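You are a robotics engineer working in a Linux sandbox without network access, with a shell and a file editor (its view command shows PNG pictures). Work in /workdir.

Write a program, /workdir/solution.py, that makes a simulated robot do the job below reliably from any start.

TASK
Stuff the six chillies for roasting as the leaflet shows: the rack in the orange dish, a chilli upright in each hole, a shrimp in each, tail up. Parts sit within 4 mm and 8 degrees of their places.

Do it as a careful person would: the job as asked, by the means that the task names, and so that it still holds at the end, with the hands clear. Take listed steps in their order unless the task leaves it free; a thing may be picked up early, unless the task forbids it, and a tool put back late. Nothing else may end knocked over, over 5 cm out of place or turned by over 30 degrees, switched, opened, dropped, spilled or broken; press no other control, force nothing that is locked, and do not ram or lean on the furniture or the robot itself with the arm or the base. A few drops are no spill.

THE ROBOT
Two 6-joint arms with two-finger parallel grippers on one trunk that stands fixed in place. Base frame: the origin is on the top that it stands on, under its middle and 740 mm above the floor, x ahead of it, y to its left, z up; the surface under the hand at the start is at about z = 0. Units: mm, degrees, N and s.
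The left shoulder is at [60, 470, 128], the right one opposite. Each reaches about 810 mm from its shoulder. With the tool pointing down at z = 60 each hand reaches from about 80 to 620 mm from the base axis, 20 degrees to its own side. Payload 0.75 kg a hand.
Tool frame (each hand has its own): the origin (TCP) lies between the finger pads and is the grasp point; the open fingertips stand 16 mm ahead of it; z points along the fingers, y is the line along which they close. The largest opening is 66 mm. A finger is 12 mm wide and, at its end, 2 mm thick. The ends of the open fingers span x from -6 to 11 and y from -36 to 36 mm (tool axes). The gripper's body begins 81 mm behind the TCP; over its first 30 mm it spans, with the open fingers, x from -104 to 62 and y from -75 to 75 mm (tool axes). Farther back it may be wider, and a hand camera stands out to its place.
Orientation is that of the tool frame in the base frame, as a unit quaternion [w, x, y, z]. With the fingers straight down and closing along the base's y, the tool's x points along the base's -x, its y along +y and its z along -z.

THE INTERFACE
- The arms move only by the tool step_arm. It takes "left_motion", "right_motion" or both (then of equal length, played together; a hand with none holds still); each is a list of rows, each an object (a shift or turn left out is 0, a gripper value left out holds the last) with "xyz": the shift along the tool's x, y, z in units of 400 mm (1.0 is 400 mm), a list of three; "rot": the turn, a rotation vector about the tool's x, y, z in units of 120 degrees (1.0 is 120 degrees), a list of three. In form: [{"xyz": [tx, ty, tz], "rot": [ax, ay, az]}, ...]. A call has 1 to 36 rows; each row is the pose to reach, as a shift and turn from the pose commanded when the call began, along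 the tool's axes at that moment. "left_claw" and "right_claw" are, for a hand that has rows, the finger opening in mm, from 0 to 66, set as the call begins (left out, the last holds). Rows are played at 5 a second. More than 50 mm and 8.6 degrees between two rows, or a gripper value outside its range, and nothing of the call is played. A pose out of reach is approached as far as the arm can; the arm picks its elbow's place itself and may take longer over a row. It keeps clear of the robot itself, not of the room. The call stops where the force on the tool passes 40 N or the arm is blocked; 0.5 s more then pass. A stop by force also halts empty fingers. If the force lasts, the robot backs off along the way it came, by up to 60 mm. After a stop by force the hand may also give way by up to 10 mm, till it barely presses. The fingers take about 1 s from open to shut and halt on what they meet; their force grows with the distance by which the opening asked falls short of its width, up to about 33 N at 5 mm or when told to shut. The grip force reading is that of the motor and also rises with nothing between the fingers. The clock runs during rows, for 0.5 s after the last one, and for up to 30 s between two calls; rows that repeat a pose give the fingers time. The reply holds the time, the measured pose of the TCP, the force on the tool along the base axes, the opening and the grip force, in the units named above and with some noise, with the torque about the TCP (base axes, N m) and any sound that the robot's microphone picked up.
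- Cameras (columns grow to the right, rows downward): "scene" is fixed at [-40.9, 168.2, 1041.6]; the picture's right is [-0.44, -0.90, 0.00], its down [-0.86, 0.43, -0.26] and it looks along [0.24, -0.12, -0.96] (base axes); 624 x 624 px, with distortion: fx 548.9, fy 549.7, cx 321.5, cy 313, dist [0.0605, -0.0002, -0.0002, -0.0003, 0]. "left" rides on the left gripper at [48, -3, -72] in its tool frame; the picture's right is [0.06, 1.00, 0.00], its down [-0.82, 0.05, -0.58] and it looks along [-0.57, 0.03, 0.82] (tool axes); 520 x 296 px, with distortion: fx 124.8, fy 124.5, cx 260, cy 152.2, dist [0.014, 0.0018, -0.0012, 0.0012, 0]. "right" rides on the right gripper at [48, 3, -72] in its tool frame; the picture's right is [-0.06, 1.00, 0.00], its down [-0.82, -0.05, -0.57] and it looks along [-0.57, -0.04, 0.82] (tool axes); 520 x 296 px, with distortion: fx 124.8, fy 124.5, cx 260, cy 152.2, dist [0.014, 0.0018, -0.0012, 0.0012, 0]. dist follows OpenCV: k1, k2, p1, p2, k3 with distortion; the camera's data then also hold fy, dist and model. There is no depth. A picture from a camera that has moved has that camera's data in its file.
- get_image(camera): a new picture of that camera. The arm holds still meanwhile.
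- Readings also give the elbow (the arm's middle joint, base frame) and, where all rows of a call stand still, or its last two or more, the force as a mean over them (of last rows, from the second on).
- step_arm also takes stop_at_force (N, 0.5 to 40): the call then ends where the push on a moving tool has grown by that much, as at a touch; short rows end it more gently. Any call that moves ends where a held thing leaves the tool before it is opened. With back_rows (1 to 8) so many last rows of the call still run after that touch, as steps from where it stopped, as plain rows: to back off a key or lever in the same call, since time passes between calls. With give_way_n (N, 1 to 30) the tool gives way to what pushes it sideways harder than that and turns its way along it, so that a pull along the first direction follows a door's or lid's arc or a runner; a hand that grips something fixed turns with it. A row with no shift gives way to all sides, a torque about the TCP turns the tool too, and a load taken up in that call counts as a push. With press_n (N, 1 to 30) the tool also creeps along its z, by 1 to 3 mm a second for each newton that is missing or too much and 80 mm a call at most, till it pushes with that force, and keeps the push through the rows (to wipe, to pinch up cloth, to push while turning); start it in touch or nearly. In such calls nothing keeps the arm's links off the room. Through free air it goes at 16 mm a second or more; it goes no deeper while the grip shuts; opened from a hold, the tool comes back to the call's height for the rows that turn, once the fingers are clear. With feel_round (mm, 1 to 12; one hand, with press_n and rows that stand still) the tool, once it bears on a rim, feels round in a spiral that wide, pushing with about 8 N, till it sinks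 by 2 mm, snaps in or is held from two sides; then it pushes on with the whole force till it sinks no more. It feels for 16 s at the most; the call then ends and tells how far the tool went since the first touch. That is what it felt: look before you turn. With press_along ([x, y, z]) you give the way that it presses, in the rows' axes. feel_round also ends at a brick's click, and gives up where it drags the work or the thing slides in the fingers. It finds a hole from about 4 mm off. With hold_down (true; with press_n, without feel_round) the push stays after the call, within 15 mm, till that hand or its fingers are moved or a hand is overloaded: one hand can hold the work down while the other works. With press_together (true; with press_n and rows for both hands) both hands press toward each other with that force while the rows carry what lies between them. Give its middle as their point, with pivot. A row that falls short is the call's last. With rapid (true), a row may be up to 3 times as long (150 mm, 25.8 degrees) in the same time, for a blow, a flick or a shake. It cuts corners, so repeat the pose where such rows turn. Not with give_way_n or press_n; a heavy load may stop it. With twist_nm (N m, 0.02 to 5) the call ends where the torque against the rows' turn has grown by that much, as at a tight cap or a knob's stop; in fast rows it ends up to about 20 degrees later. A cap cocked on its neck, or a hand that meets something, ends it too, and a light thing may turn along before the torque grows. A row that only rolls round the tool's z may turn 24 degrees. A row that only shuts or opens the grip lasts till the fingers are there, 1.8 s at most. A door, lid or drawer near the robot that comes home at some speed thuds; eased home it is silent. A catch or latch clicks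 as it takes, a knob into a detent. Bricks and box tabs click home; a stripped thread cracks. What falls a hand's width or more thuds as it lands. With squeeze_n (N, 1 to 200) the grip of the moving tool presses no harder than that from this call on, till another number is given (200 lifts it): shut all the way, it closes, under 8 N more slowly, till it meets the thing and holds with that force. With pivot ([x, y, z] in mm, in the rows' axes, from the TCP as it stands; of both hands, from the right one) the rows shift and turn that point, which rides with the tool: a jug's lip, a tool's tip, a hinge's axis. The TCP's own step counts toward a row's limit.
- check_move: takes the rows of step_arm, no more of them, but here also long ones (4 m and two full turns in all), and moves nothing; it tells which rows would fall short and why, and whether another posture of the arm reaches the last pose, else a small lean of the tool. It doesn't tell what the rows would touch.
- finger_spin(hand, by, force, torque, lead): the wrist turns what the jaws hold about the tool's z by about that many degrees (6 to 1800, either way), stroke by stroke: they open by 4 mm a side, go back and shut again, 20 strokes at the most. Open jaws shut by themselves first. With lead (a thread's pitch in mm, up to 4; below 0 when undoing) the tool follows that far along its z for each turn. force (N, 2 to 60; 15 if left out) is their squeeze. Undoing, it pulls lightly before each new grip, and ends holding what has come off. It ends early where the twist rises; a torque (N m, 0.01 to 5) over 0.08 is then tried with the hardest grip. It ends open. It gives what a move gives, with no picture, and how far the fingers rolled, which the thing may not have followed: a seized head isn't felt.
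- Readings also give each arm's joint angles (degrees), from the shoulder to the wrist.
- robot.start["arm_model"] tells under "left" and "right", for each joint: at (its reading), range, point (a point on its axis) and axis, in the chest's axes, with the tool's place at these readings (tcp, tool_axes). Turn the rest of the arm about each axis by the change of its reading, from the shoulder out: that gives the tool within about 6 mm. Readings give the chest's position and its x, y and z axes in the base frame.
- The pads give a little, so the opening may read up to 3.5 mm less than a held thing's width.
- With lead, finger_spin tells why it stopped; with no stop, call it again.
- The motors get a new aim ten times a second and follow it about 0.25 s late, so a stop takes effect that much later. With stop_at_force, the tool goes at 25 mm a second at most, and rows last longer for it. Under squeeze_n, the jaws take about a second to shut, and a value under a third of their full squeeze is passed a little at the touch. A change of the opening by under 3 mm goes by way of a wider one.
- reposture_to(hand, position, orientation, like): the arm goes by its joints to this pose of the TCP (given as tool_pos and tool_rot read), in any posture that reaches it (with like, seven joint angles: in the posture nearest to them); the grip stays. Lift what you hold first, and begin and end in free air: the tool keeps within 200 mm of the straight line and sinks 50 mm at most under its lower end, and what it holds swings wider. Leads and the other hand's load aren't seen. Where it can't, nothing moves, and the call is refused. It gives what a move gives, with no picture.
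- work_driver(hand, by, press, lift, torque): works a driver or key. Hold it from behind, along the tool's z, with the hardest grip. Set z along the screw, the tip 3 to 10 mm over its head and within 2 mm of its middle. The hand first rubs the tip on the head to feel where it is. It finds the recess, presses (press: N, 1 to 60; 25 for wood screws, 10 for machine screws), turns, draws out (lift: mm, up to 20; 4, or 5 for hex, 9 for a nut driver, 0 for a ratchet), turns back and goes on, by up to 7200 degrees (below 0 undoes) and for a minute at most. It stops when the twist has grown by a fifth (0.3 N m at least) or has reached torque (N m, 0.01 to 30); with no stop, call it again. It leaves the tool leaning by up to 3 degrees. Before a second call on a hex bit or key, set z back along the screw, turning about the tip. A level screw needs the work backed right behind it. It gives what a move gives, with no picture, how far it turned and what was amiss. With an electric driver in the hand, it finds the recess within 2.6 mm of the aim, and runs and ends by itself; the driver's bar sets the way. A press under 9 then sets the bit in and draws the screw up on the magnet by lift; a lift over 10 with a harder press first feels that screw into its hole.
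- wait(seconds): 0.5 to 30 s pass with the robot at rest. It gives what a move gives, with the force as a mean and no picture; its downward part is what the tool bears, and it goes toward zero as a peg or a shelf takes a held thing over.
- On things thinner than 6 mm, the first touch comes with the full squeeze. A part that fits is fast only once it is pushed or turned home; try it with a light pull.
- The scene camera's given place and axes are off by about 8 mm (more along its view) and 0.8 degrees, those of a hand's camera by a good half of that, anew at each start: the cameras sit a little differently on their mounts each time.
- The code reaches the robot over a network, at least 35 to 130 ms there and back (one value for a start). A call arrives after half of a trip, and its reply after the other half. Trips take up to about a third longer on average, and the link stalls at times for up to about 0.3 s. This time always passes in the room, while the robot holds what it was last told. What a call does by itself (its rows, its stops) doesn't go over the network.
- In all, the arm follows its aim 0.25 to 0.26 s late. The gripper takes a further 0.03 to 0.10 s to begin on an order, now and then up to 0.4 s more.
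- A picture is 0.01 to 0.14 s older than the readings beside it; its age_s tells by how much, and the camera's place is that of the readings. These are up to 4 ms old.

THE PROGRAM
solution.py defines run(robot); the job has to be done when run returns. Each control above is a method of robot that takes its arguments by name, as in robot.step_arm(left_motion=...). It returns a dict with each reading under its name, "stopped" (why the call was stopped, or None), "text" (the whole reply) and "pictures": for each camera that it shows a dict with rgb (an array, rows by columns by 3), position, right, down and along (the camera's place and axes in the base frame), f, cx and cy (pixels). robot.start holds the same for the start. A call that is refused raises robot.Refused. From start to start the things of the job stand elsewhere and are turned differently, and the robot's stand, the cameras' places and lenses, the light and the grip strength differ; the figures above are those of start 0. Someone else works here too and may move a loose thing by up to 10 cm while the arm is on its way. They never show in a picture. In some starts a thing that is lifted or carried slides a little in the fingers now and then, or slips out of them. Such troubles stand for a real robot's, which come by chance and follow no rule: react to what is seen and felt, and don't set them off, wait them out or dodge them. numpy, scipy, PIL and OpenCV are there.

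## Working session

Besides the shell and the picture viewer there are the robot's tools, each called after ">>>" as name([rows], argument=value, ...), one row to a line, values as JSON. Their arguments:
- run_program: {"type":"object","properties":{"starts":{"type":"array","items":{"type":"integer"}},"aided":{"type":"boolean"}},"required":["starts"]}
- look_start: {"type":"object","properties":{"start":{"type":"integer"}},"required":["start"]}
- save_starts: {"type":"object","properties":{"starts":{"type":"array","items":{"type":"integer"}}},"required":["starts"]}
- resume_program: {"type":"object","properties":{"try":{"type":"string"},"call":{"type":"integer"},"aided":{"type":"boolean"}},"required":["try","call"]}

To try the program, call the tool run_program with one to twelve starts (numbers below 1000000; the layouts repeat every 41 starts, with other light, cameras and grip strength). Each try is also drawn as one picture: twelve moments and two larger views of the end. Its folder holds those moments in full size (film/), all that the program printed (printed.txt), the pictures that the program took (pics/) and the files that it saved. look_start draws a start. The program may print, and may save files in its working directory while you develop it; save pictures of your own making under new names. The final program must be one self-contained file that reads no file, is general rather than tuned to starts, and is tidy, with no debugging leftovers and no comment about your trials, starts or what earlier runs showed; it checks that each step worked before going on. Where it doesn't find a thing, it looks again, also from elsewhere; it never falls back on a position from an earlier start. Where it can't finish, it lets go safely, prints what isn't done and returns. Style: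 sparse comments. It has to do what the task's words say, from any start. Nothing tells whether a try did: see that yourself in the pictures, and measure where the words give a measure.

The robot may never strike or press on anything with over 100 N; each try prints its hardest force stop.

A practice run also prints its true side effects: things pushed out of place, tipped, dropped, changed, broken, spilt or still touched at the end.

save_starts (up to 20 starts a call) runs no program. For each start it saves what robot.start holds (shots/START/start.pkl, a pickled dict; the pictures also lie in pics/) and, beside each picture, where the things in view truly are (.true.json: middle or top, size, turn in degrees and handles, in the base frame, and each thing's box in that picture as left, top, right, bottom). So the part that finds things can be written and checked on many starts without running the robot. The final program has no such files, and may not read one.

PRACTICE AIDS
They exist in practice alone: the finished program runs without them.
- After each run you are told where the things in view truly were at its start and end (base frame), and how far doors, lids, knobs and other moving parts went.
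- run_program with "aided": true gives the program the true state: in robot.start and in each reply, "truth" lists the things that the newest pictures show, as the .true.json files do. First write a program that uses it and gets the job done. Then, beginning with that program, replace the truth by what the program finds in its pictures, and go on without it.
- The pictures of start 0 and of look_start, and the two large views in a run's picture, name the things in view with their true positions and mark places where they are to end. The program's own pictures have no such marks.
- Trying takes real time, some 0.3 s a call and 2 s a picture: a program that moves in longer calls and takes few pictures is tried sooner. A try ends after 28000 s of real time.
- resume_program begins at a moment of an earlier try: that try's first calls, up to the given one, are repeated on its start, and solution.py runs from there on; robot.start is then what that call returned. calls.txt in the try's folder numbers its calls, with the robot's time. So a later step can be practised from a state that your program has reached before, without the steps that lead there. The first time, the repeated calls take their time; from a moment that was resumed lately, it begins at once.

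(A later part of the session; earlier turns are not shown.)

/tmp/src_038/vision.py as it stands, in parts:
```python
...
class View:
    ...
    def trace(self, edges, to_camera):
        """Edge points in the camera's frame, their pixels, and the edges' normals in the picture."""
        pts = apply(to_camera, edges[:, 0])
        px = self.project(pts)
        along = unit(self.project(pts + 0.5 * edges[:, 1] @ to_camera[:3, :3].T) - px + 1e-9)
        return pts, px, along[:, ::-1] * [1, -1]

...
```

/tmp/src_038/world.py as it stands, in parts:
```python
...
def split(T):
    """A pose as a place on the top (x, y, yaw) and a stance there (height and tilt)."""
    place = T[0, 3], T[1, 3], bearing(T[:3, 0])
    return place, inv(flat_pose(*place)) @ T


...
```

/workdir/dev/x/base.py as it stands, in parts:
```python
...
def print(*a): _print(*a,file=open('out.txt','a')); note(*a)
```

>>> run_program(starts=[59,63,64,65], aided=true)

```text
start 59: the program ran to its end; ended at 2057 s after 1150 calls; force stops 0; side effects: prawn is still touched; picture: runs/039_start59/film.png
truly, at the start (base frame, mm): roasting dish middle [270.0, 15.0, 13.0], turned -95.0 degrees; chilli rack middle [439.0, 29.0, 35.0], turned -83.0 degrees; hollow chilli middle [214.0, 344.0, 21.0], turned -136.0 degrees; whole shrimp middle [278.0, -236.0, 16.0], turned -164.0 degrees; hollow chilli middle [236.0, 230.0, 21.0], turned -150.0 degrees; whole shrimp middle [293.0, -351.0, 16.0], turned -178.0 degrees; hollow chilli middle [286.0, 358.0, 21.0], turned -153.0 degrees; whole shrimp middle [351.0, -227.0, 16.0], turned 179.0 degrees; hollow chilli middle [309.0, 244.0, 21.0], turned -139.0 degrees; whole shrimp middle [366.0, -342.0, 16.0], turned -167.0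 degrees; hollow chilli middle [359.0, 372.0, 21.0], turned -137.0 degrees; whole shrimp middle [424.0, -217.0, 16.0], turned -165.0 degrees; hollow chilli middle [381.0, 258.0, 21.0], turned -148.0 degrees; whole shrimp middle [440.0, -332.0, 16.0], turned -176.0 degrees; chilli board middle [297.0, 301.0, 4.0], turned -79.0 degrees; shrimp board middle [359.0, -284.0, 4.0], turned -82.0 degrees
truly, at the end (base frame, mm): roasting dish middle [270.0, 15.0, 13.0], turned -95.0 degrees; chilli rack middle [271.0, 14.0, 39.0], turned -95.0 degrees; hollow chilli middle [307.0, 68.0, 40.0], turned -168.0 degrees; whole shrimp middle [317.0, -46.0, 67.0], turned -2.0 degrees; hollow chilli middle [246.0, 73.0, 40.0], turned -21.0 degrees; whole shrimp middle [329.0, 64.0, 69.0], turned -6.0 degrees; hollow chilli middle [296.0, -46.0, 40.0], turned -34.0 degrees; whole shrimp middle [224.0, 77.0, 68.0], turned 178.0 degrees; hollow chilli middle [241.0, 17.0, 40.0], turned -24.0 degrees; whole shrimp middle [324.0, 12.0, 65.0], turned -2.0 degrees; hollow chilli middle [237.0, -39.0, 40.0], turned -49.0 degrees; whole shrimp middle [425.0, -217.0, 16.0], turned -166.0 degrees; hollow chilli middle [301.0, 12.0, 40.0], turned -20.0 degrees; whole shrimp middle [219.0, 19.0, 67.0], turned 174.0 degrees; shrimp board middle [359.0, -284.0, 4.0], turned -83.0 degrees; chilli leaflet middle [625.0, 20.0, 133.0], turned -90.0 degrees
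Setback: no way to pick up a shrimp.
Setback: no way to pick up a shrimp.
Setback: no way to pick up a shrimp.
Setback: no way to pick up a shrimp.
Setback: no way to pick up a shrimp.
Setback: no way to pick up a shrimp.
Setback: no way to pick up a shrimp.
Setback: no way to pick up a shrimp.
Setback: no way to pick up a shrimp.
Setback: no way to pick up a shrimp.
Setback: no way to pick up a shrimp.
Setback: the chillies didn't follow the fingers.
Setback: no way to pick up a shrimp.
Setback: no way to pick up a shrimp.
Setback: no way to pick up a shrimp.
Setback: no way to pick up a shrimp.
Setback: no way to grip the shrimp from above.
Setback: no way to pick up a shrimp.
Setback: no way to pick up a shrimp.
Setback: the chillies didn't follow the fingers.
Setback: no way to pick up a shrimp.
Setback: no way to pick up a shrimp.
Setback: no way to pick up a shrimp.
Setback: no way to pick up a shrimp.
Setback: no way to pick up a shrimp.
Setback: no way to pick up a shrimp.
Setback: the chillies didn't follow the fingers.
Setback: the chillies didn't follow the fingers.
Setback: the chillies didn't follow the fingers.
Setback: the chillies didn't follow the fingers.
Setback: no way to pick up a shrimp.
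Setback: no way to pick up a shrimp.
^^^^^^^^^^^^^^^^^^^^^^^^^^^
  File "solution.py", line 275, in play
    self.take(self.robot.step_arm(**{self.side + "_motion": rows}, **options))
              ~~~~~~~~~~~~~~~~~~~^^^^^^^^^^^^^^^^^^^^^^^^^^^^^^^^^^^^^^^^^^^^
  File "solution.py", line 2476, in f
    if len(LOG)>LIMIT: raise RuntimeError('call limit')
                       ^^^^^^^^^^^^^^^^^^^^^^^^^^^^^^^^
RuntimeError: call limit

calls 1151 t 2056.8

start 63: the program ran to its end; ended at 1942 s after 1150 calls; force stops 0; side effects: none; picture: runs/039_start63/film.png
truly, at the start (base frame, mm): roasting dish middle [234.0, -78.0, 13.0], turned -13.0 degrees; chilli rack middle [441.0, -60.0, 35.0], turned -94.0 degrees; hollow chilli middle [131.0, 260.0, 21.0], turned -134.0 degrees; whole shrimp middle [216.0, -337.0, 16.0], turned -164.0 degrees; hollow chilli middle [158.0, 147.0, 21.0], turned -148.0 degrees; whole shrimp middle [231.0, -452.0, 16.0], turned -178.0 degrees; hollow chilli middle [203.0, 276.0, 21.0], turned -151.0 degrees; whole shrimp middle [289.0, -327.0, 16.0], turned 179.0 degrees; hollow chilli middle [230.0, 163.0, 21.0], turned -137.0 degrees; whole shrimp middle [304.0, -442.0, 16.0], turned -167.0 degrees; hollow chilli middle [275.0, 293.0, 21.0], turned -135.0 degrees; whole shrimp middle [362.0, -317.0, 16.0], turned -165.0 degrees; hollow chilli middle [302.0, 180.0, 21.0], turned -146.0 degrees; whole shrimp middle [378.0, -432.0, 16.0], turned -176.0 degrees; shrimp board middle [297.0, -384.0, 4.0], turned -82.0 degrees; chilli board middle [216.0, 220.0, 4.0], turned -77.0 degrees
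truly, at the end (base frame, mm): roasting dish middle [233.0, -78.0, 13.0], turned -13.0 degrees; chilli rack middle [233.0, -76.0, 39.0], turned -13.0 degrees; hollow chilli middle [295.0, -61.0, 40.0], turned -13.0 degrees; whole shrimp middle [278.0, -136.0, 70.0], turned -103.0 degrees; hollow chilli middle [171.0, -91.0, 40.0], turned 131.0 degrees; whole shrimp middle [220.0, -127.0, 67.0], turned -103.0 degrees; hollow chilli middle [240.0, -46.0, 40.0], turned -49.0 degrees; whole shrimp middle [167.0, -111.0, 69.0], turned -104.0 degrees; hollow chilli middle [282.0, -117.0, 40.0], turned -49.0 degrees; whole shrimp middle [247.0, -25.0, 67.0], turned 74.0 degrees; hollow chilli middle [226.0, -106.0, 40.0], turned -13.0 degrees; whole shrimp middle [300.0, -44.0, 70.0], turned 73.0 degrees; hollow chilli middle [185.0, -34.0, 40.0], turned -119.0 degrees; whole shrimp middle [189.0, -13.0, 69.0], turned 80.0 degrees; shrimp board middle [294.0, -384.0, 4.0], turned -82.0 degrees; chilli board middle [216.0, 220.0, 4.0], turned -77.0 degrees
Setback: the chillies didn't follow the fingers.
Setback: the chillies didn't follow the fingers.
Setback: the chillies didn't follow the fingers.
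Setback: the chillies didn't follow the fingers.
Setback: the chillies didn't follow the fingers.
Setback: the chillies didn't follow the fingers.
r=f(self,*a,**k)
           ~^^^^^^^^^^^^^
  File "solution.py", line 1477, in look
    view = View(arm, self.robot.get_image(camera=arm.side)["pictures"][arm.side])
                     ~~~~~~~~~~~~~~~~~~~~^^^^^^^^^^^^^^^^^
  File "solution.py", line 2476, in f
    if len(LOG)>LIMIT: raise RuntimeError('call limit')
                       ^^^^^^^^^^^^^^^^^^^^^^^^^^^^^^^^
RuntimeError: call limit

calls 1151 t 1941.6

start 64: the program ran to its end; ended at 1970 s after 1150 calls; force stops 0; side effects: none; picture: runs/039_start64/film.png
truly, at the start (base frame, mm): roasting dish middle [288.0, 10.0, 13.0], turned -90.0 degrees; chilli rack middle [446.0, -7.0, 35.0], turned -87.0 degrees; hollow chilli middle [272.0, 423.0, 21.0], turned -164.0 degrees; whole shrimp middle [206.0, -271.0, 16.0], turned -158.0 degrees; hollow chilli middle [239.0, 312.0, 21.0], turned -178.0 degrees; whole shrimp middle [234.0, -384.0, 16.0], turned -172.0 degrees; hollow chilli middle [343.0, 402.0, 21.0], turned 179.0 degrees; whole shrimp middle [278.0, -254.0, 16.0], turned -175.0 degrees; hollow chilli middle [310.0, 291.0, 21.0], turned -167.0 degrees; whole shrimp middle [306.0, -366.0, 16.0], turned -161.0 degrees; hollow chilli middle [414.0, 382.0, 21.0], turned -165.0 degrees; whole shrimp middle [350.0, -236.0, 16.0], turned -159.0 degrees; hollow chilli middle [381.0, 270.0, 21.0], turned -176.0 degrees; whole shrimp middle [377.0, -349.0, 16.0], turned -170.0 degrees; shrimp board middle [292.0, -310.0, 4.0], turned -76.0 degrees; chilli board middle [326.0, 347.0, 4.0], turned -106.0 degrees
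truly, at the end (base frame, mm): roasting dish middle [288.0, 10.0, 13.0], turned -90.0 degrees; chilli rack middle [288.0, 11.0, 39.0], turned -91.0 degrees; hollow chilli middle [317.0, -47.0, 40.0], turned -30.0 degrees; whole shrimp middle [337.0, -47.0, 69.0], turned 1.0 degrees; hollow chilli middle [319.0, 68.0, 40.0], turned 166.0 degrees; whole shrimp middle [339.0, 6.0, 68.0], turned -4.0 degrees; hollow chilli middle [257.0, 11.0, 40.0], turned -18.0 degrees; whole shrimp middle [235.0, 9.0, 68.0], turned -178.0 degrees; hollow chilli middle [318.0, 10.0, 40.0], turned -49.0 degrees; whole shrimp middle [236.0, 73.0, 67.0], turned 168.0 degrees; hollow chilli middle [258.0, -46.0, 40.0], turned -19.0 degrees; whole shrimp middle [238.0, -46.0, 70.0], turned 179.0 degrees; hollow chilli middle [258.0, 68.0, 40.0], turned -21.0 degrees; whole shrimp middle [340.0, 68.0, 69.0], turned -2.0 degrees; shrimp board middle [292.0, -309.0, 4.0], turned -76.0 degrees; chilli board middle [326.0, 347.0, 4.0], turned -106.0 degrees
Setback: the chillies didn't follow the fingers.
Setback: the chillies didn't follow the fingers.
Setback: no way to grip the shrimp from above.
Setback: the chillies didn't follow the fingers.
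Setback: the chillies didn't follow the fingers.
Setback: the chillies didn't follow the fingers.
Setback: the chillies didn't follow the fingers.
Setback: the chillies didn't follow the fingers.
Setback: the chillies didn't follow the fingers.
^^^^^^^^^^^^^^^^^^^^^^^^^^^
  File "solution.py", line 275, in play
    self.take(self.robot.step_arm(**{self.side + "_motion": rows}, **options))
              ~~~~~~~~~~~~~~~~~~~^^^^^^^^^^^^^^^^^^^^^^^^^^^^^^^^^^^^^^^^^^^^
  File "solution.py", line 2476, in f
    if len(LOG)>LIMIT: raise RuntimeError('call limit')
                       ^^^^^^^^^^^^^^^^^^^^^^^^^^^^^^^^
RuntimeError: call limit

calls 1151 t 1970.2

start 65: the program ran to its end; ended at 1947 s after 1150 calls; force stops 0; side effects: shell is still touched; shell is still touched; prawn is still touched; picture: runs/039_start65/film.png
truly, at the start (base frame, mm): roasting dish middle [200.0, 65.0, 13.0], turned -101.0 degrees; chilli rack middle [383.0, 48.0, 35.0], turned -87.0 degrees; hollow chilli middle [213.0, 400.0, 21.0], turned -135.0 degrees; whole shrimp middle [176.0, -200.0, 16.0], turned -158.0 degrees; hollow chilli middle [237.0, 286.0, 21.0], turned -149.0 degrees; whole shrimp middle [203.0, -313.0, 16.0], turned -172.0 degrees; hollow chilli middle [285.0, 415.0, 21.0], turned -152.0 degrees; whole shrimp middle [248.0, -183.0, 16.0], turned -175.0 degrees; hollow chilli middle [309.0, 301.0, 21.0], turned -138.0 degrees; whole shrimp middle [275.0, -296.0, 16.0], turned -161.0 degrees; hollow chilli middle [358.0, 430.0, 21.0], turned -136.0 degrees; whole shrimp middle [320.0, -166.0, 16.0], turned -159.0 degrees; hollow chilli middle [382.0, 317.0, 21.0], turned -147.0 degrees; whole shrimp middle [347.0, -278.0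, 16.0], turned -170.0 degrees; shrimp board middle [261.0, -239.0, 4.0], turned -76.0 degrees; chilli leaflet middle [577.0, 73.0, 133.0], turned -92.0 degrees
truly, at the end (base frame, mm): roasting dish middle [200.0, 64.0, 13.0], turned -101.0 degrees; chilli rack middle [200.0, 65.0, 39.0], turned -100.0 degrees; hollow chilli middle [219.0, 3.0, 40.0], turned -66.0 degrees; whole shrimp middle [240.0, -3.0, 69.0], turned -11.0 degrees; hollow chilli middle [181.0, 127.0, 40.0], turned -28.0 degrees; whole shrimp middle [251.0, 59.0, 68.0], turned -13.0 degrees; hollow chilli middle [230.0, 60.0, 40.0], turned -29.0 degrees; whole shrimp middle [149.0, 74.0, 67.0], turned 171.0 degrees; hollow chilli middle [163.0, 14.0, 40.0], turned -67.0 degrees; whole shrimp middle [258.0, 116.0, 69.0], turned -10.0 degrees; hollow chilli middle [170.0, 70.0, 40.0], turned -27.0 degrees; whole shrimp middle [146.0, 17.0, 71.0], turned 168.0 degrees; hollow chilli middle [239.0, 117.0, 40.0], turned 152.0 degrees; whole shrimp middle [162.0, 132.0, 68.0], turned 169.0 degrees; shrimp board middle [261.0, -239.0, 4.0], turned -76.0 degrees; chilli board middle [297.0, 358.0, 4.0], turned -78.0 degrees
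Setback: the chillies didn't follow the fingers.
Setback: the chillies didn't follow the fingers.
Setback: the chillies didn't follow the fingers.
Setback: the chillies didn't follow the fingers.
Setback: the chillies didn't follow the fingers.
Setback: the chillies didn't follow the fingers.
Setback: the chillies didn't follow the fingers.
Setback: the chillies didn't follow the fingers.
r=f(self,*a,**k)
           ~^^^^^^^^^^^^^
  File "solution.py", line 1477, in look
    view = View(arm, self.robot.get_image(camera=arm.side)["pictures"][arm.side])
                     ~~~~~~~~~~~~~~~~~~~~^^^^^^^^^^^^^^^^^
  File "solution.py", line 2476, in f
    if len(LOG)>LIMIT: raise RuntimeError('call limit')
                       ^^^^^^^^^^^^^^^^^^^^^^^^^^^^^^^^
RuntimeError: call limit

calls 1151 t 1946.5
```

```bash
cd /workdir; cat > dev/flow.py <<'EOF'
import sys,re,glob
ST=r'(\d+)/(\d+)/(-?\d+) (\S+),(\S+),(-?\d+)( X)?'
def short(l): return ' | '.join(f"{c}/{t:>2}/{sp:>2} {float(o):3.0f},{float(sd):2.0f}{'x' if x else ' '}" for c,t,sp,o,sd,z,x in re.findall(ST,l))
for n in sys.argv[1:]:
    r,s=n.split('_'); print('==',n); on=False; acts=''
    for l in open(f'/workdir/runs/{r}_start{s}/trace.txt'):
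        w=l.split()
        if '#aud' in l: on=True; print(f'{w[0]:>4} {acts:22s}',f'{w[3]:8s}',short(l)); acts=''
        elif on and '#rel' in l: acts+='n'+w[3]
        elif on and '#draw ' in l: acts+='S'+w[3]
        elif on and ' nudge_rack' in l and 'SETBACK' not in l: acts+='N'
        elif '#left' in l: print(l[:200].rstrip())
EOF
python3 dev/flow.py 039_63 039_64 039_65; grep -h '#draw \|#mouth\|#pair' runs/039_start6[345]/trace.txt | sed 's/  */ /g; s/ X//g; s/\] \[.*$/]/' | cut -d' ' -f2- | head -64
```

```text
== 039_63
 448                        R-1,0,0  4/19/ 0  -2,-7x | 2/13/-3   4,-4x | 2/11/ 3   4,-5x | 6/13/-1   6,-2x | 1/13/-2   1, 5x | 2/ 1/ 1   2,-0 
 547 n0n2n3n1n4             R-1,1,0  6/14/-2   7, 2x | 3/ 9/ 1   7, 1x | 2/ 5/ 0   5, 1x | 6/14/ 0   7,-0x | 2/ 5/ 2   5,-0x | 0/ 3/ 1   6, 0x
 575 n0                     R-1,1,0  6/12/-4   7, 3x | 3/ 9/ 1   6,-0x | 2/ 5/ 0   5, 1x | 7/14/-1   7,-0x | 2/ 5/ 2   5,-0x | 0/ 3/ 1   6, 0x
 686 n0S1S0S2S2N            R0,0,0   1/ 8/ 1   7, 0x | 0/ 7/ 2   6,-0x | 0/ 8/ 4   6,-2x | 6/14/ 0   6,-2x | 4/12/ 1   5,-3x | 3/ 9/-3   6,-1x
 728 n2n4                   R0,0,0   1/ 8/ 0   6,-0x | 1/ 8/ 2   6,-1x | 3/ 6/-3   6, 2x | 6/15/ 0   6,-2x | 4/10/-2   6,-2x | 2/ 8/-3   5,-1x
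 757 n3                     R0,0,0   1/ 8/ 0   6,-0x | 1/ 8/ 2   6,-1x | 3/ 6/-3   6, 2x | 6/11/ 0   7, 1x | 4/11/-2   6,-2x | 2/ 9/-3   6,-1x
 824 n1S1S0S2               R0,1,0   5/ 9/-1   2,-4x | 2/ 7/ 0   4,-2x | 5/ 7/ 1   1, 5x | 0/ 7/ 0   5, 0x | 2/ 9/ 3   5,-2x | 4/ 4/-3   2,-0 
 852 n0                     R0,1,0   0/ 6/-2   6,-0x | 2/ 7/ 0   5,-3x | 4/ 7/ 1   1, 5x | 0/ 7/ 0   5, 0x | 2/ 9/ 3   5,-2x | 4/ 4/-3   2,-0 
 882 n4                     R0,1,0   0/ 6/-2   6,-0x | 1/ 8/ 0   5,-2x | 4/ 7/ 0   1, 5x | 0/ 7/ 0   6, 0x | 1/ 8/-1   6,-2x | 3/ 5/-3   4,-0 
 955 S1S0S2S2               R0,1,0   2/ 7/ 0   4,-2x | 4/10/ 2   2, 4x | 6/ 6/-5  -0,-2  | 1/ 8/ 0   5, 0x | 2/10/-4   4, 2x | 4/ 4/-9   2,-5x
1014 n5n2n1                 R0,1,0   0/ 9/ 1   6,-2x | 1/ 9/-1   6,-1x | 1/ 8/ 0   6,-0x | 0/ 8/ 0   5, 0x | 1/11/-3   5, 2x | 0/ 3/ 0   5, 1x
1075 n0n2n4                 R0,1,0   1/ 4/ 1   6,-0x | 1/ 9/-1   6,-2x | 2/ 9/-5   6, 2x | 0/ 8/-1   5, 0x | 1/ 7/ 0   6,-1x | 0/ 4/ 1   5, 1x
== 039_64
 496                        R0,0,0   3/ 7/ 1   7, 0x | 1/14/ 1   2,-6x | 1/13/ 0   3,-6x | 0/ 5/ 2   4, 1x | 4/ 4/ 3  -1,-0  | 5/ 5/-1  -3,-3x
 574 n2n1N                  R0,1,0   2/ 7/ 0   6, 0x | 2/14/-14   4, 3x | 2/ 9/-2   5, 2x | 3/11/ 2   6, 2x | 3/ 9/ 3   6, 3x | 2/11/ 0   6,-2x
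 643 n5n2n1                 R-1,1,1  2/ 8/-1   7, 1x | 6/ 6/ 2   2, 6x | 0/ 8/-6   4, 3x | 4/12/ 2   6, 1x | 3/11/ 2   6, 1x | 7/14/-1   8,-2x
 792 n5n2n3n1S1S0S2S2       R0,1,1   4/ 9/-3   4,-3x | 0/ 8/-6   5, 3x | 0/ 8/ 1   4, 2x | 0/ 7/-5   4,-5x | 1/ 9/-2   5,-2x | 5/ 4/ 0   1, 0 
 856 n5n2n3                 R0,1,1   2/ 9/-2   5,-2x | 0/ 8/-6   5, 3x | 0/ 6/-1   4,-0x | 1/ 8/-1   5,-1x | 1/10/-1   6,-2x | 1/ 5/ 0   6, 0x
 884 n0                     R0,1,1   1/ 7/ 0   6,-1x | 0/ 8/-6   5, 3x | 0/ 7/-1   4,-0x | 1/ 8/-1   5,-1x | 1/10/-1   6,-2x | 1/ 5/ 0   6, 0x
 935 S1S0S2                 R0,1,0   6/ 2/ 3   0,-1  | 0/ 8/-5   5, 2x | 1/ 6/ 0   5, 0x | 2/ 6/ 0   4,-0x | 1/ 8/-2   4,-1x | 4/ 2/ 1   2,-0 
1016 S1S1S0S2S2             R-1,1,0  4/ 4/ 2   3,-2  | 1/ 9/-10   5, 4x | 0/ 7/ 3   5,-2x | 0/ 8/-3   5,-2x | 1/13/ 1   5,-1x | 5/ 2/ 0   1,-1 
1067 n1n4                   R-1,1,0  2/ 6/ 2   4,-2x | 1/ 7/-4   6, 0x | 0/ 7/ 3   5,-2x | 0/ 9/-3   5,-2x | 2/ 8/ 4   6, 1x | 3/ 3/ 0   3,-1 
1131 S1S0S0S2               R0,1,-1  2/11/ 6   3, 1x | 2/ 8/-2   4, 4x | 3/ 5/ 2   3,-1  | 2/10/-11   6,-3x | 1/ 8/ 3   6, 3x | 5/ 2/ 1   1, 1 
== 039_65
 479                        R-1,0,0  4/17/ 6  -1,-9x | 0/11/-6   5,-2x | 4/15/13   0,-12x | 4/ 6/ 4   4,-2x | 4/ 7/ 2   3,-5x | 3/ 9/ 4   6, 2x
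 561 n0n5n2n1               R-1,1,0  2/ 6/-2   6,-0x | 1/ 8/ 1   6, 1x | 4/ 7/ 3   7,-0x | 3/ 6/ 4   4,-2x | 2/ 8/ 2   4,-4x | 3/ 6/ 1   5, 1x
 589 n4                     R-1,0,0  2/ 6/-2   6,-0x | 1/ 8/ 1   6, 1x | 4/ 7/ 3   7,-0x | 3/ 6/ 5   4,-2x | 1/ 7/-1   6,-1x | 3/ 6/ 1   5, 1x
 677 S1S1S0S0S2             R0,0,0   3/ 9/-4   4,-2x | 3/10/ 8   1,-8x | 3/ 8/ 4   3,-6x | 3/12/ 5   5, 6x | 0/ 9/ 0   6, 2x | 3/ 6/-1   4, 3x
 753 n0n2n3n1               R0,0,0   1/ 7/-1   5, 0x | 2/ 5/ 1   6,-1x | 3/ 7/ 0   6, 1x | 2/ 4/ 1   4, 3x | 0/10/ 1   6, 1x | 2/ 7/-1   6, 2x
 781 n4                     R0,0,0   1/ 7/-2   5, 0x | 2/ 6/ 1   6,-1x | 3/ 7/ 0   6, 1x | 2/ 4/ 1   4, 3x | 1/ 8/-1   6,-1x | 2/ 8/-1   6, 2x
 828 S1S0S2                 R0,0,0   5/ 6/-1   0,-4x | 0/ 7/ 2   6,-1x | 6/ 1/-3  -0, 1  | 2/ 4/ 1   4, 2  | 4/ 5/-2   3, 2  | 5/ 3/ 1   2, 0 
 872 S1S0                   R0,0,0   5/ 6/-4   1,-3  | 2/ 8/ 3   4, 2x | 5/ 2/-3   0, 2  | 5/ 5/-2   2, 3  | 2/ 8/-2   5, 1x | 0/ 8/ 0   6, 1x
 904 n1                     R0,0,0   4/ 7/-4   1,-3x | 1/ 8/-2   5, 2x | 4/ 3/-3   1, 2  | 4/ 5/-2   2, 3  | 2/ 8/-2   5, 1x | 0/ 8/ 0   6, 1x
 987 S1S1S0S2S2             R-2,2,-1 0/ 8/ 2   5,-1x | 2/11/-1   7, 2x | 6/ 8/-5   2,-2x | 1/10/-1   6,-2x | 2/10/ 2   6, 3x | 6/ 3/ 3  -0, 1 
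1018 n2                     R-2,2,-1 0/ 8/ 2   5,-1x | 2/11/-1   7, 2x | 1/ 3/ 1   6, 0x | 1/10/-1   6,-2x | 2/10/ 2   6, 3x | 5/ 4/ 3  -0, 1 
1074 n5N                    R1,2,1   2/10/-1   6,-1x | 6/15/-2   7, 3x | 5/ 9/-2   7, 0x | 0/10/-3   5,-2x | 0/10/ 0   5, 2x | 0/ 3/-2   5,-0x
591 1065s #draw 1 26.6 dip 4.2 side [ 0. -0.4]
593 1069s #mouth 1 R-1,1,0 3/9/1 6.4,-0,-3 | 2/5/2 5.4,-0,-2 || [ 3. -0. 2.4 -0.6]
598 1074s #mouth 1 R-1,1,0 1/6/1 3.0,-1,-1 | 4/3/0 -0.7,-1,1 || [-1.4 0.5 -2.6 -0.1]
599 1075s #pair 1 R-1,1,0 7/6/2 -3.1,-1,2 | 5/4/-1 -2.6,-1,2 || tips [-0.5 0.1 -2.4] w 25.8 f 1.0 1074.9s
601 1077s #mouth 1 R-1,2,0 6/2/2 1.0,-1,0 | 3/9/1 3.4,-5,-1 || [-3.7 0.8 0.4 -2.3]
601 1077s #draw 0 28.0 dip 4.2 side [-0.1 0. ]
603 1078s #mouth 0 R-1,2,0 6/12/-1 8.3,3,-4 | 5/13/0 6.5,-2,-4 || [ 4.5 -1.2 4. -0. ]
612 1088s #mouth 0 R-1,2,0 3/4/2 1.8,2,-1 | 1/8/0 2.2,-0,-2 || [-2.4 -0.8 -0.9 0.1]
614 1089s #mouth 0 R-1,2,0 3/4/2 1.8,2,-1 | 1/9/0 3.1,-0,-2 || [-2.9 -0.9 -0.4 0.2]
616 1091s #pair 0 R-1,2,0 4/3/-1 2.8,0,0 | 5/5/1 1.0,-3,0 || tips [-0.7 2.1 -7.1] w 30.8 f 0.1 1.5s
618 1094s #mouth 0 R-1,3,-1 3/5/-1 4.5,-1,-1 | 2/8/1 4.9,-2,-2 || [ 0.4 1.6 0.4 -1.6]
618 1094s #draw 2 26.6 dip 4.2 side [-0.8 0.3]
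621 1104s #mouth 2 R-1,3,-1 5/9/0 7.1,-1,-3 | 1/6/1 4.7,0,-1 || [ 3.1 0.9 1.3 -0.2]
629 1112s #mouth 2 R-1,3,-1 3/3/1 1.0,-1,-1 | 1/5/1 3.7,-0,-1 || [-3.2 0.1 -0.6 0.5]
631 1114s #mouth 2 R-1,3,-1 2/5/2 3.2,-0,-1 | 2/5/-1 3.7,-0,-1 || [-1. -0.7 -0.7 0.6]
632 1115s #pair 2 R-1,3,-1 7/0/4 -0.2,-2,1 | 6/1/-2 0.8,-1,1 || tips [ 0.1 -0.7 -7.8] w 27.2 f 5.1 1114.9s
634 1117s #mouth 2 R-1,3,-1 1/8/5 5.8,-2,-2 | 3/4/-2 2.8,-0,-1 || [ 1.9 -0.2 -0.9 0.6]
634 1117s #draw 2 28.0 dip 4.2 side [-0.4 0. ]
636 1118s #mouth 2 R-1,3,-1 1/8/5 5.8,-2,-2 | 3/4/-2 2.8,-0,-1 || [ 1.8 -0.3 -0.9 0.8]
642 1124s #mouth 2 R-1,3,-1 1/6/5 3.7,-3,-2 | 1/5/-2 4.0,-1,-1 || [-0.3 -0. -0.6 0.6]
643 1125s #pair 2 R-1,3,-1 4/3/4 0.5,-3,0 | 5/1/-1 0.8,-1,0 || tips [-0.2 -0.3 -5.4] w 28.1 f 0.7 1125.3s
645 1128s #mouth 2 R-1,3,-1 1/8/4 5.8,-2,-2 | 4/3/-1 1.8,-0,0 || [ 1.9 -0.2 -2.3 0.5]
772 1363s #draw 1 26.6 dip 4.2 side [-0. 0.4]
774 1366s #mouth 1 R0,0,0 1/8/0 6.1,-1,-2 | 4/11/-2 5.8,-2,-3 || [ 2. 0.3 3.7 -1. ]
779 1372s #mouth 1 R0,0,0 4/4/-2 2.0,-1,-1 | 3/8/1 1.0,-3,-1 || [-3.1 1.3 -2. -0.8]
781 1373s #mouth 1 R0,0,0 3/4/-2 2.2,-0,-1 | 4/6/2 0.5,-1,0 || [-2.5 0.5 -2.5 0.1]
782 1374s #pair 1 R0,0,0 7/1/-1 -0.2,-2,0 | 6/5/3 0.5,-1,1 || tips [ 0.6 -0.1 -6. ] w 26.3 f 1.8 1374.3s
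784 1376s #mouth 1 R0,1,0 6/2/-1 0.8,-2,0 | 4/7/3 1.9,-3,0 || [-3.7 1.3 -1.8 -1.7]
784 1376s #draw 0 28.0 dip 4.2 side [0.2 0. ]
786 1378s #mouth 0 R0,1,0 1/9/0 5.5,-0,-2 | 6/11/0 8.0,1,-4 || [2.6 0.2 4.4 0.4]
795 1388s #mouth 0 R0,1,0 2/8/0 2.1,-2,-1 | 1/6/1 1.9,1,-1 || [-1.7 0.2 -1.7 -0.2]
796 1389s #pair 0 R0,1,0 6/7/-1 -0.1,-2,0 | 6/1/0 0.0,0,0 || tips [ 0.3 -0.1 -7.5] w 27.8 f 0.2 1388.9s
798 1391s #mouth 0 R0,1,0 5/8/-1 1.6,-4,0 | 4/3/0 2.2,-0,0 || [-2.5 1.9 -2.1 -0.3]
798 1391s #draw 2 28.0 dip 4.2 side [-0.1 1.1]
801 1402s #mouth 2 R0,1,0 4/8/-3 7.5,1,-3 | 1/8/-3 4.7,-1,-2 || [3.5 0. 2. 0.5]
806 1407s #mouth 2 R0,1,0 3/5/1 1.7,3,-1 | 2/5/-3 2.8,-1,-1 || [-3.3 -0.8 -1.5 0.3]
807 1408s #pair 2 R0,1,0 7/5/1 -1.3,3,1 | 5/3/-3 1.6,-1,0 || tips [ 0.8 -1.4 -6.2] w 27.3 f 1.1 1408.0s
809 1410s #mouth 2 R0,1,0 5/7/1 1.1,5,0 | 4/4/-3 2.5,-0,-1 || [-2.5 -2.3 -1.9 1.5]
882 1552s #draw 1 28.0 dip 4.2 side [-0.4 0.8]
884 1558s #mouth 1 R0,1,0 1/8/0 4.9,-2,-2 | 1/8/-1 5.8,-2,-2 || [ 1.1 1.2 2.2 -0.6]
892 1566s #mouth 1 R0,1,0 2/10/3 2.9,3,-2 | 0/8/-1 4.4,-0,-2 || [-0.9 -1. 1.3 1. ]
894 1568s #mouth 1 R0,1,0 2/9/6 2.5,1,-2 | 2/8/-2 2.8,2,-1 || [-1. -0.2 -1.4 0.9]
895 1569s #pair 1 R0,1,0 6/7/4 -0.5,2,0 | 6/8/-4 -0.2,2,0 || tips [ 2.3 -0.6 -4.9] w 27.7 f 0.1 1569.1s
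897 1571s #mouth 1 R0,1,0 6/8/4 -0.2,2,0 | 5/9/-4 1.6,3,-1 || [-3.8 -1.3 -2. 2.4]
897 1571s #draw 0 28.0 dip 4.2 side [-0.5 0.1]
899 1573s #mouth 0 R0,1,0 1/7/-2 6.4,-0,-2 | 0/7/0 5.1,0,-2 || [ 2.1 -0. 2. -0. ]
907 1580s #mouth 0 R0,1,0 2/6/-2 3.3,-1,-1 | 4/3/0 1.0,0,-1 || [-0.9 -0.3 -3.1 -0. ]
909 1582s #mouth 0 R0,1,0 2/6/-2 3.3,-1,-1 | 4/3/0 1.0,0,-1 || [-1. -0.3 -3.2 -0.1]
911 1583s #pair 0 R0,1,0 6/4/1 0.1,-1,1 | 6/3/-1 -0.2,1,0 || tips [ 0.8 -0.4 -7.8] w 27.9 f 0.4 0.8s
913 1586s #mouth 0 R0,1,0 4/5/1 2.1,-2,0 | 3/4/-1 1.9,1,-1 || [-2.2 -0.3 -1.6 0.1]
913 1586s #draw 2 28.0 dip 4.2 side [0.8 1.1]
916 1596s #mouth 2 R0,1,0 2/8/0 4.0,4,-1 | 2/8/-4 4.7,-1,-2 || [ 0.8 -1.4 1.4 1.1]
921 1602s #mouth 2 R0,1,0 2/6/0 1.9,4,-1 | 3/6/-4 2.5,-0,-1 || [-1.7 -0.5 -1.2 1.5]
923 1603s #mouth 2 R0,1,0 2/6/0 1.7,3,-1 | 2/6/-4 2.8,-1,-1 || [-1.7 0.7 -1.2 0.8]
924 1604s #pair 2 R0,1,0 5/4/-2 -0.3,3,0 | 5/3/-4 0.8,-2,0 || tips [-0.7 -0.3 -5.7] w 28.4 f 0.3 1603.9s
926 1606s #mouth 2 R0,1,0 1/8/-3 5.5,2,-2 | 4/4/-4 1.8,-2,-1 || [ 1.9 -0.1 -2.1 0.6]
926 1606s #draw 2 26.6 dip 4.2 side [1.5 0.5]
928 1607s #mouth 2 R0,1,0 1/8/-3 5.5,2,-2 | 4/4/-4 1.8,-2,-1 || [ 1.8 -0.2 -2. 0.7]
935 1614s #mouth 2 R0,1,0 1/6/-3 3.4,1,-2 | 4/7/-6 1.1,1,-1 || [-1. -0.2 -2.8 0.9]
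937 1615s #mouth 2 R0,1,0 3/5/-3 2.2,0,-1 | 3/7/-6 2.3,1,-1 || [-2.1 1.7 -1.4 -0.1]
938 1617s #pair 2 R0,1,0 6/6/-5 -0.2,-1,0 | 6/3/-9 -2.6,-5,1 || tips [-1.3 -0.4 -2.9] w 26.4 f 0.1 1616.8s
940 1619s #mouth 2 R0,1,0 6/6/-5 -0.4,-2,0 | 4/4/-9 1.5,-5,-1 || [-3.7 1.6 -2.1 -0.5]
1852s #draw 1 28.0 dip 4.2 side [-0.4 0.6]
1854s #mouth 1 R0,1,0 1/9/-1 5.9,-2,-3 | 1/7/0 5.6,-1,-2 || [ 2.1 0.5 2.3 -0.2]
```

```bash
cd /workdir; ls; wc -l src/*.py; ls dev; ls runs | tail -12
```

```text
__pycache__
dev
pics
runs
shots
solution.py
src
start0
v
   193 src/arm.py
   310 src/bench.py
   128 src/food.py
   798 src/job.py
   154 src/kin.py
   140 src/plan.py
    79 src/room.py
   169 src/shapes.py
   241 src/vision.py
   247 src/world.py
  2459 total
005_start0.pkl
005_start3.pkl
005_start38.pkl
005_start9.pkl
aid.py
audit4.py
audit5.py
ba.py
ba2.py
ba2_state.pkl
blame.py
brief.py
build.sh
cal.pkl
calls.py
creep.py
dry.py
e1.py
e10.py
e11.py
e12.py
e2.py
e3.py
e4.py
e5.py
e6.py
e7.py
e8.py
e9.py
ep.py
errG.pkl
errfit.py
errmodel.py
events.py
exp_prod.py
exp_prod2.py
explore_base.py
feas.py
finger.pkl
fingerfit.py
flow.py
fric.py
held.py
held2.py
hist.py
hooks.py
insp.py
insp2.py
layouts.py
leaf.pkl
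lean.py
lib.py
lib2.py
mock.py
mont.py
pair.py
pics.py
rackmove.py
rackwalk.py
rel.py
replay.py
snap.py
sq.py
stand_data.py
steps.py
sub.py
t.py
t1.py
t2.py
t3.py
t4.py
t5.py
t6.py
t7.py
u1.py
u2.py
u3.py
u4.py
u5.py
u6.py
u7.py
u8.py
v0.py
v1.py
v2.py
v3.py
v4.py
w.sh
w1.py
w2.py
when.py
x
y1.py
y2.py
y3.py
y4.py
y5.py
y6.py
y7.py
y8.py
y9.py
z1.py
z2.py
z3.py
z4.py
z4b.py
z5.py
z5b.py
z6.py
z6b.py
z7.py
z8.py
z9.py
za.py
zb.py
zc.py
zd.py
037_start55
037_start56
037_start57
038_start58
038_start59
038_start60
038_start61
038_start62
039_start59
039_start63
039_start64
039_start65
```

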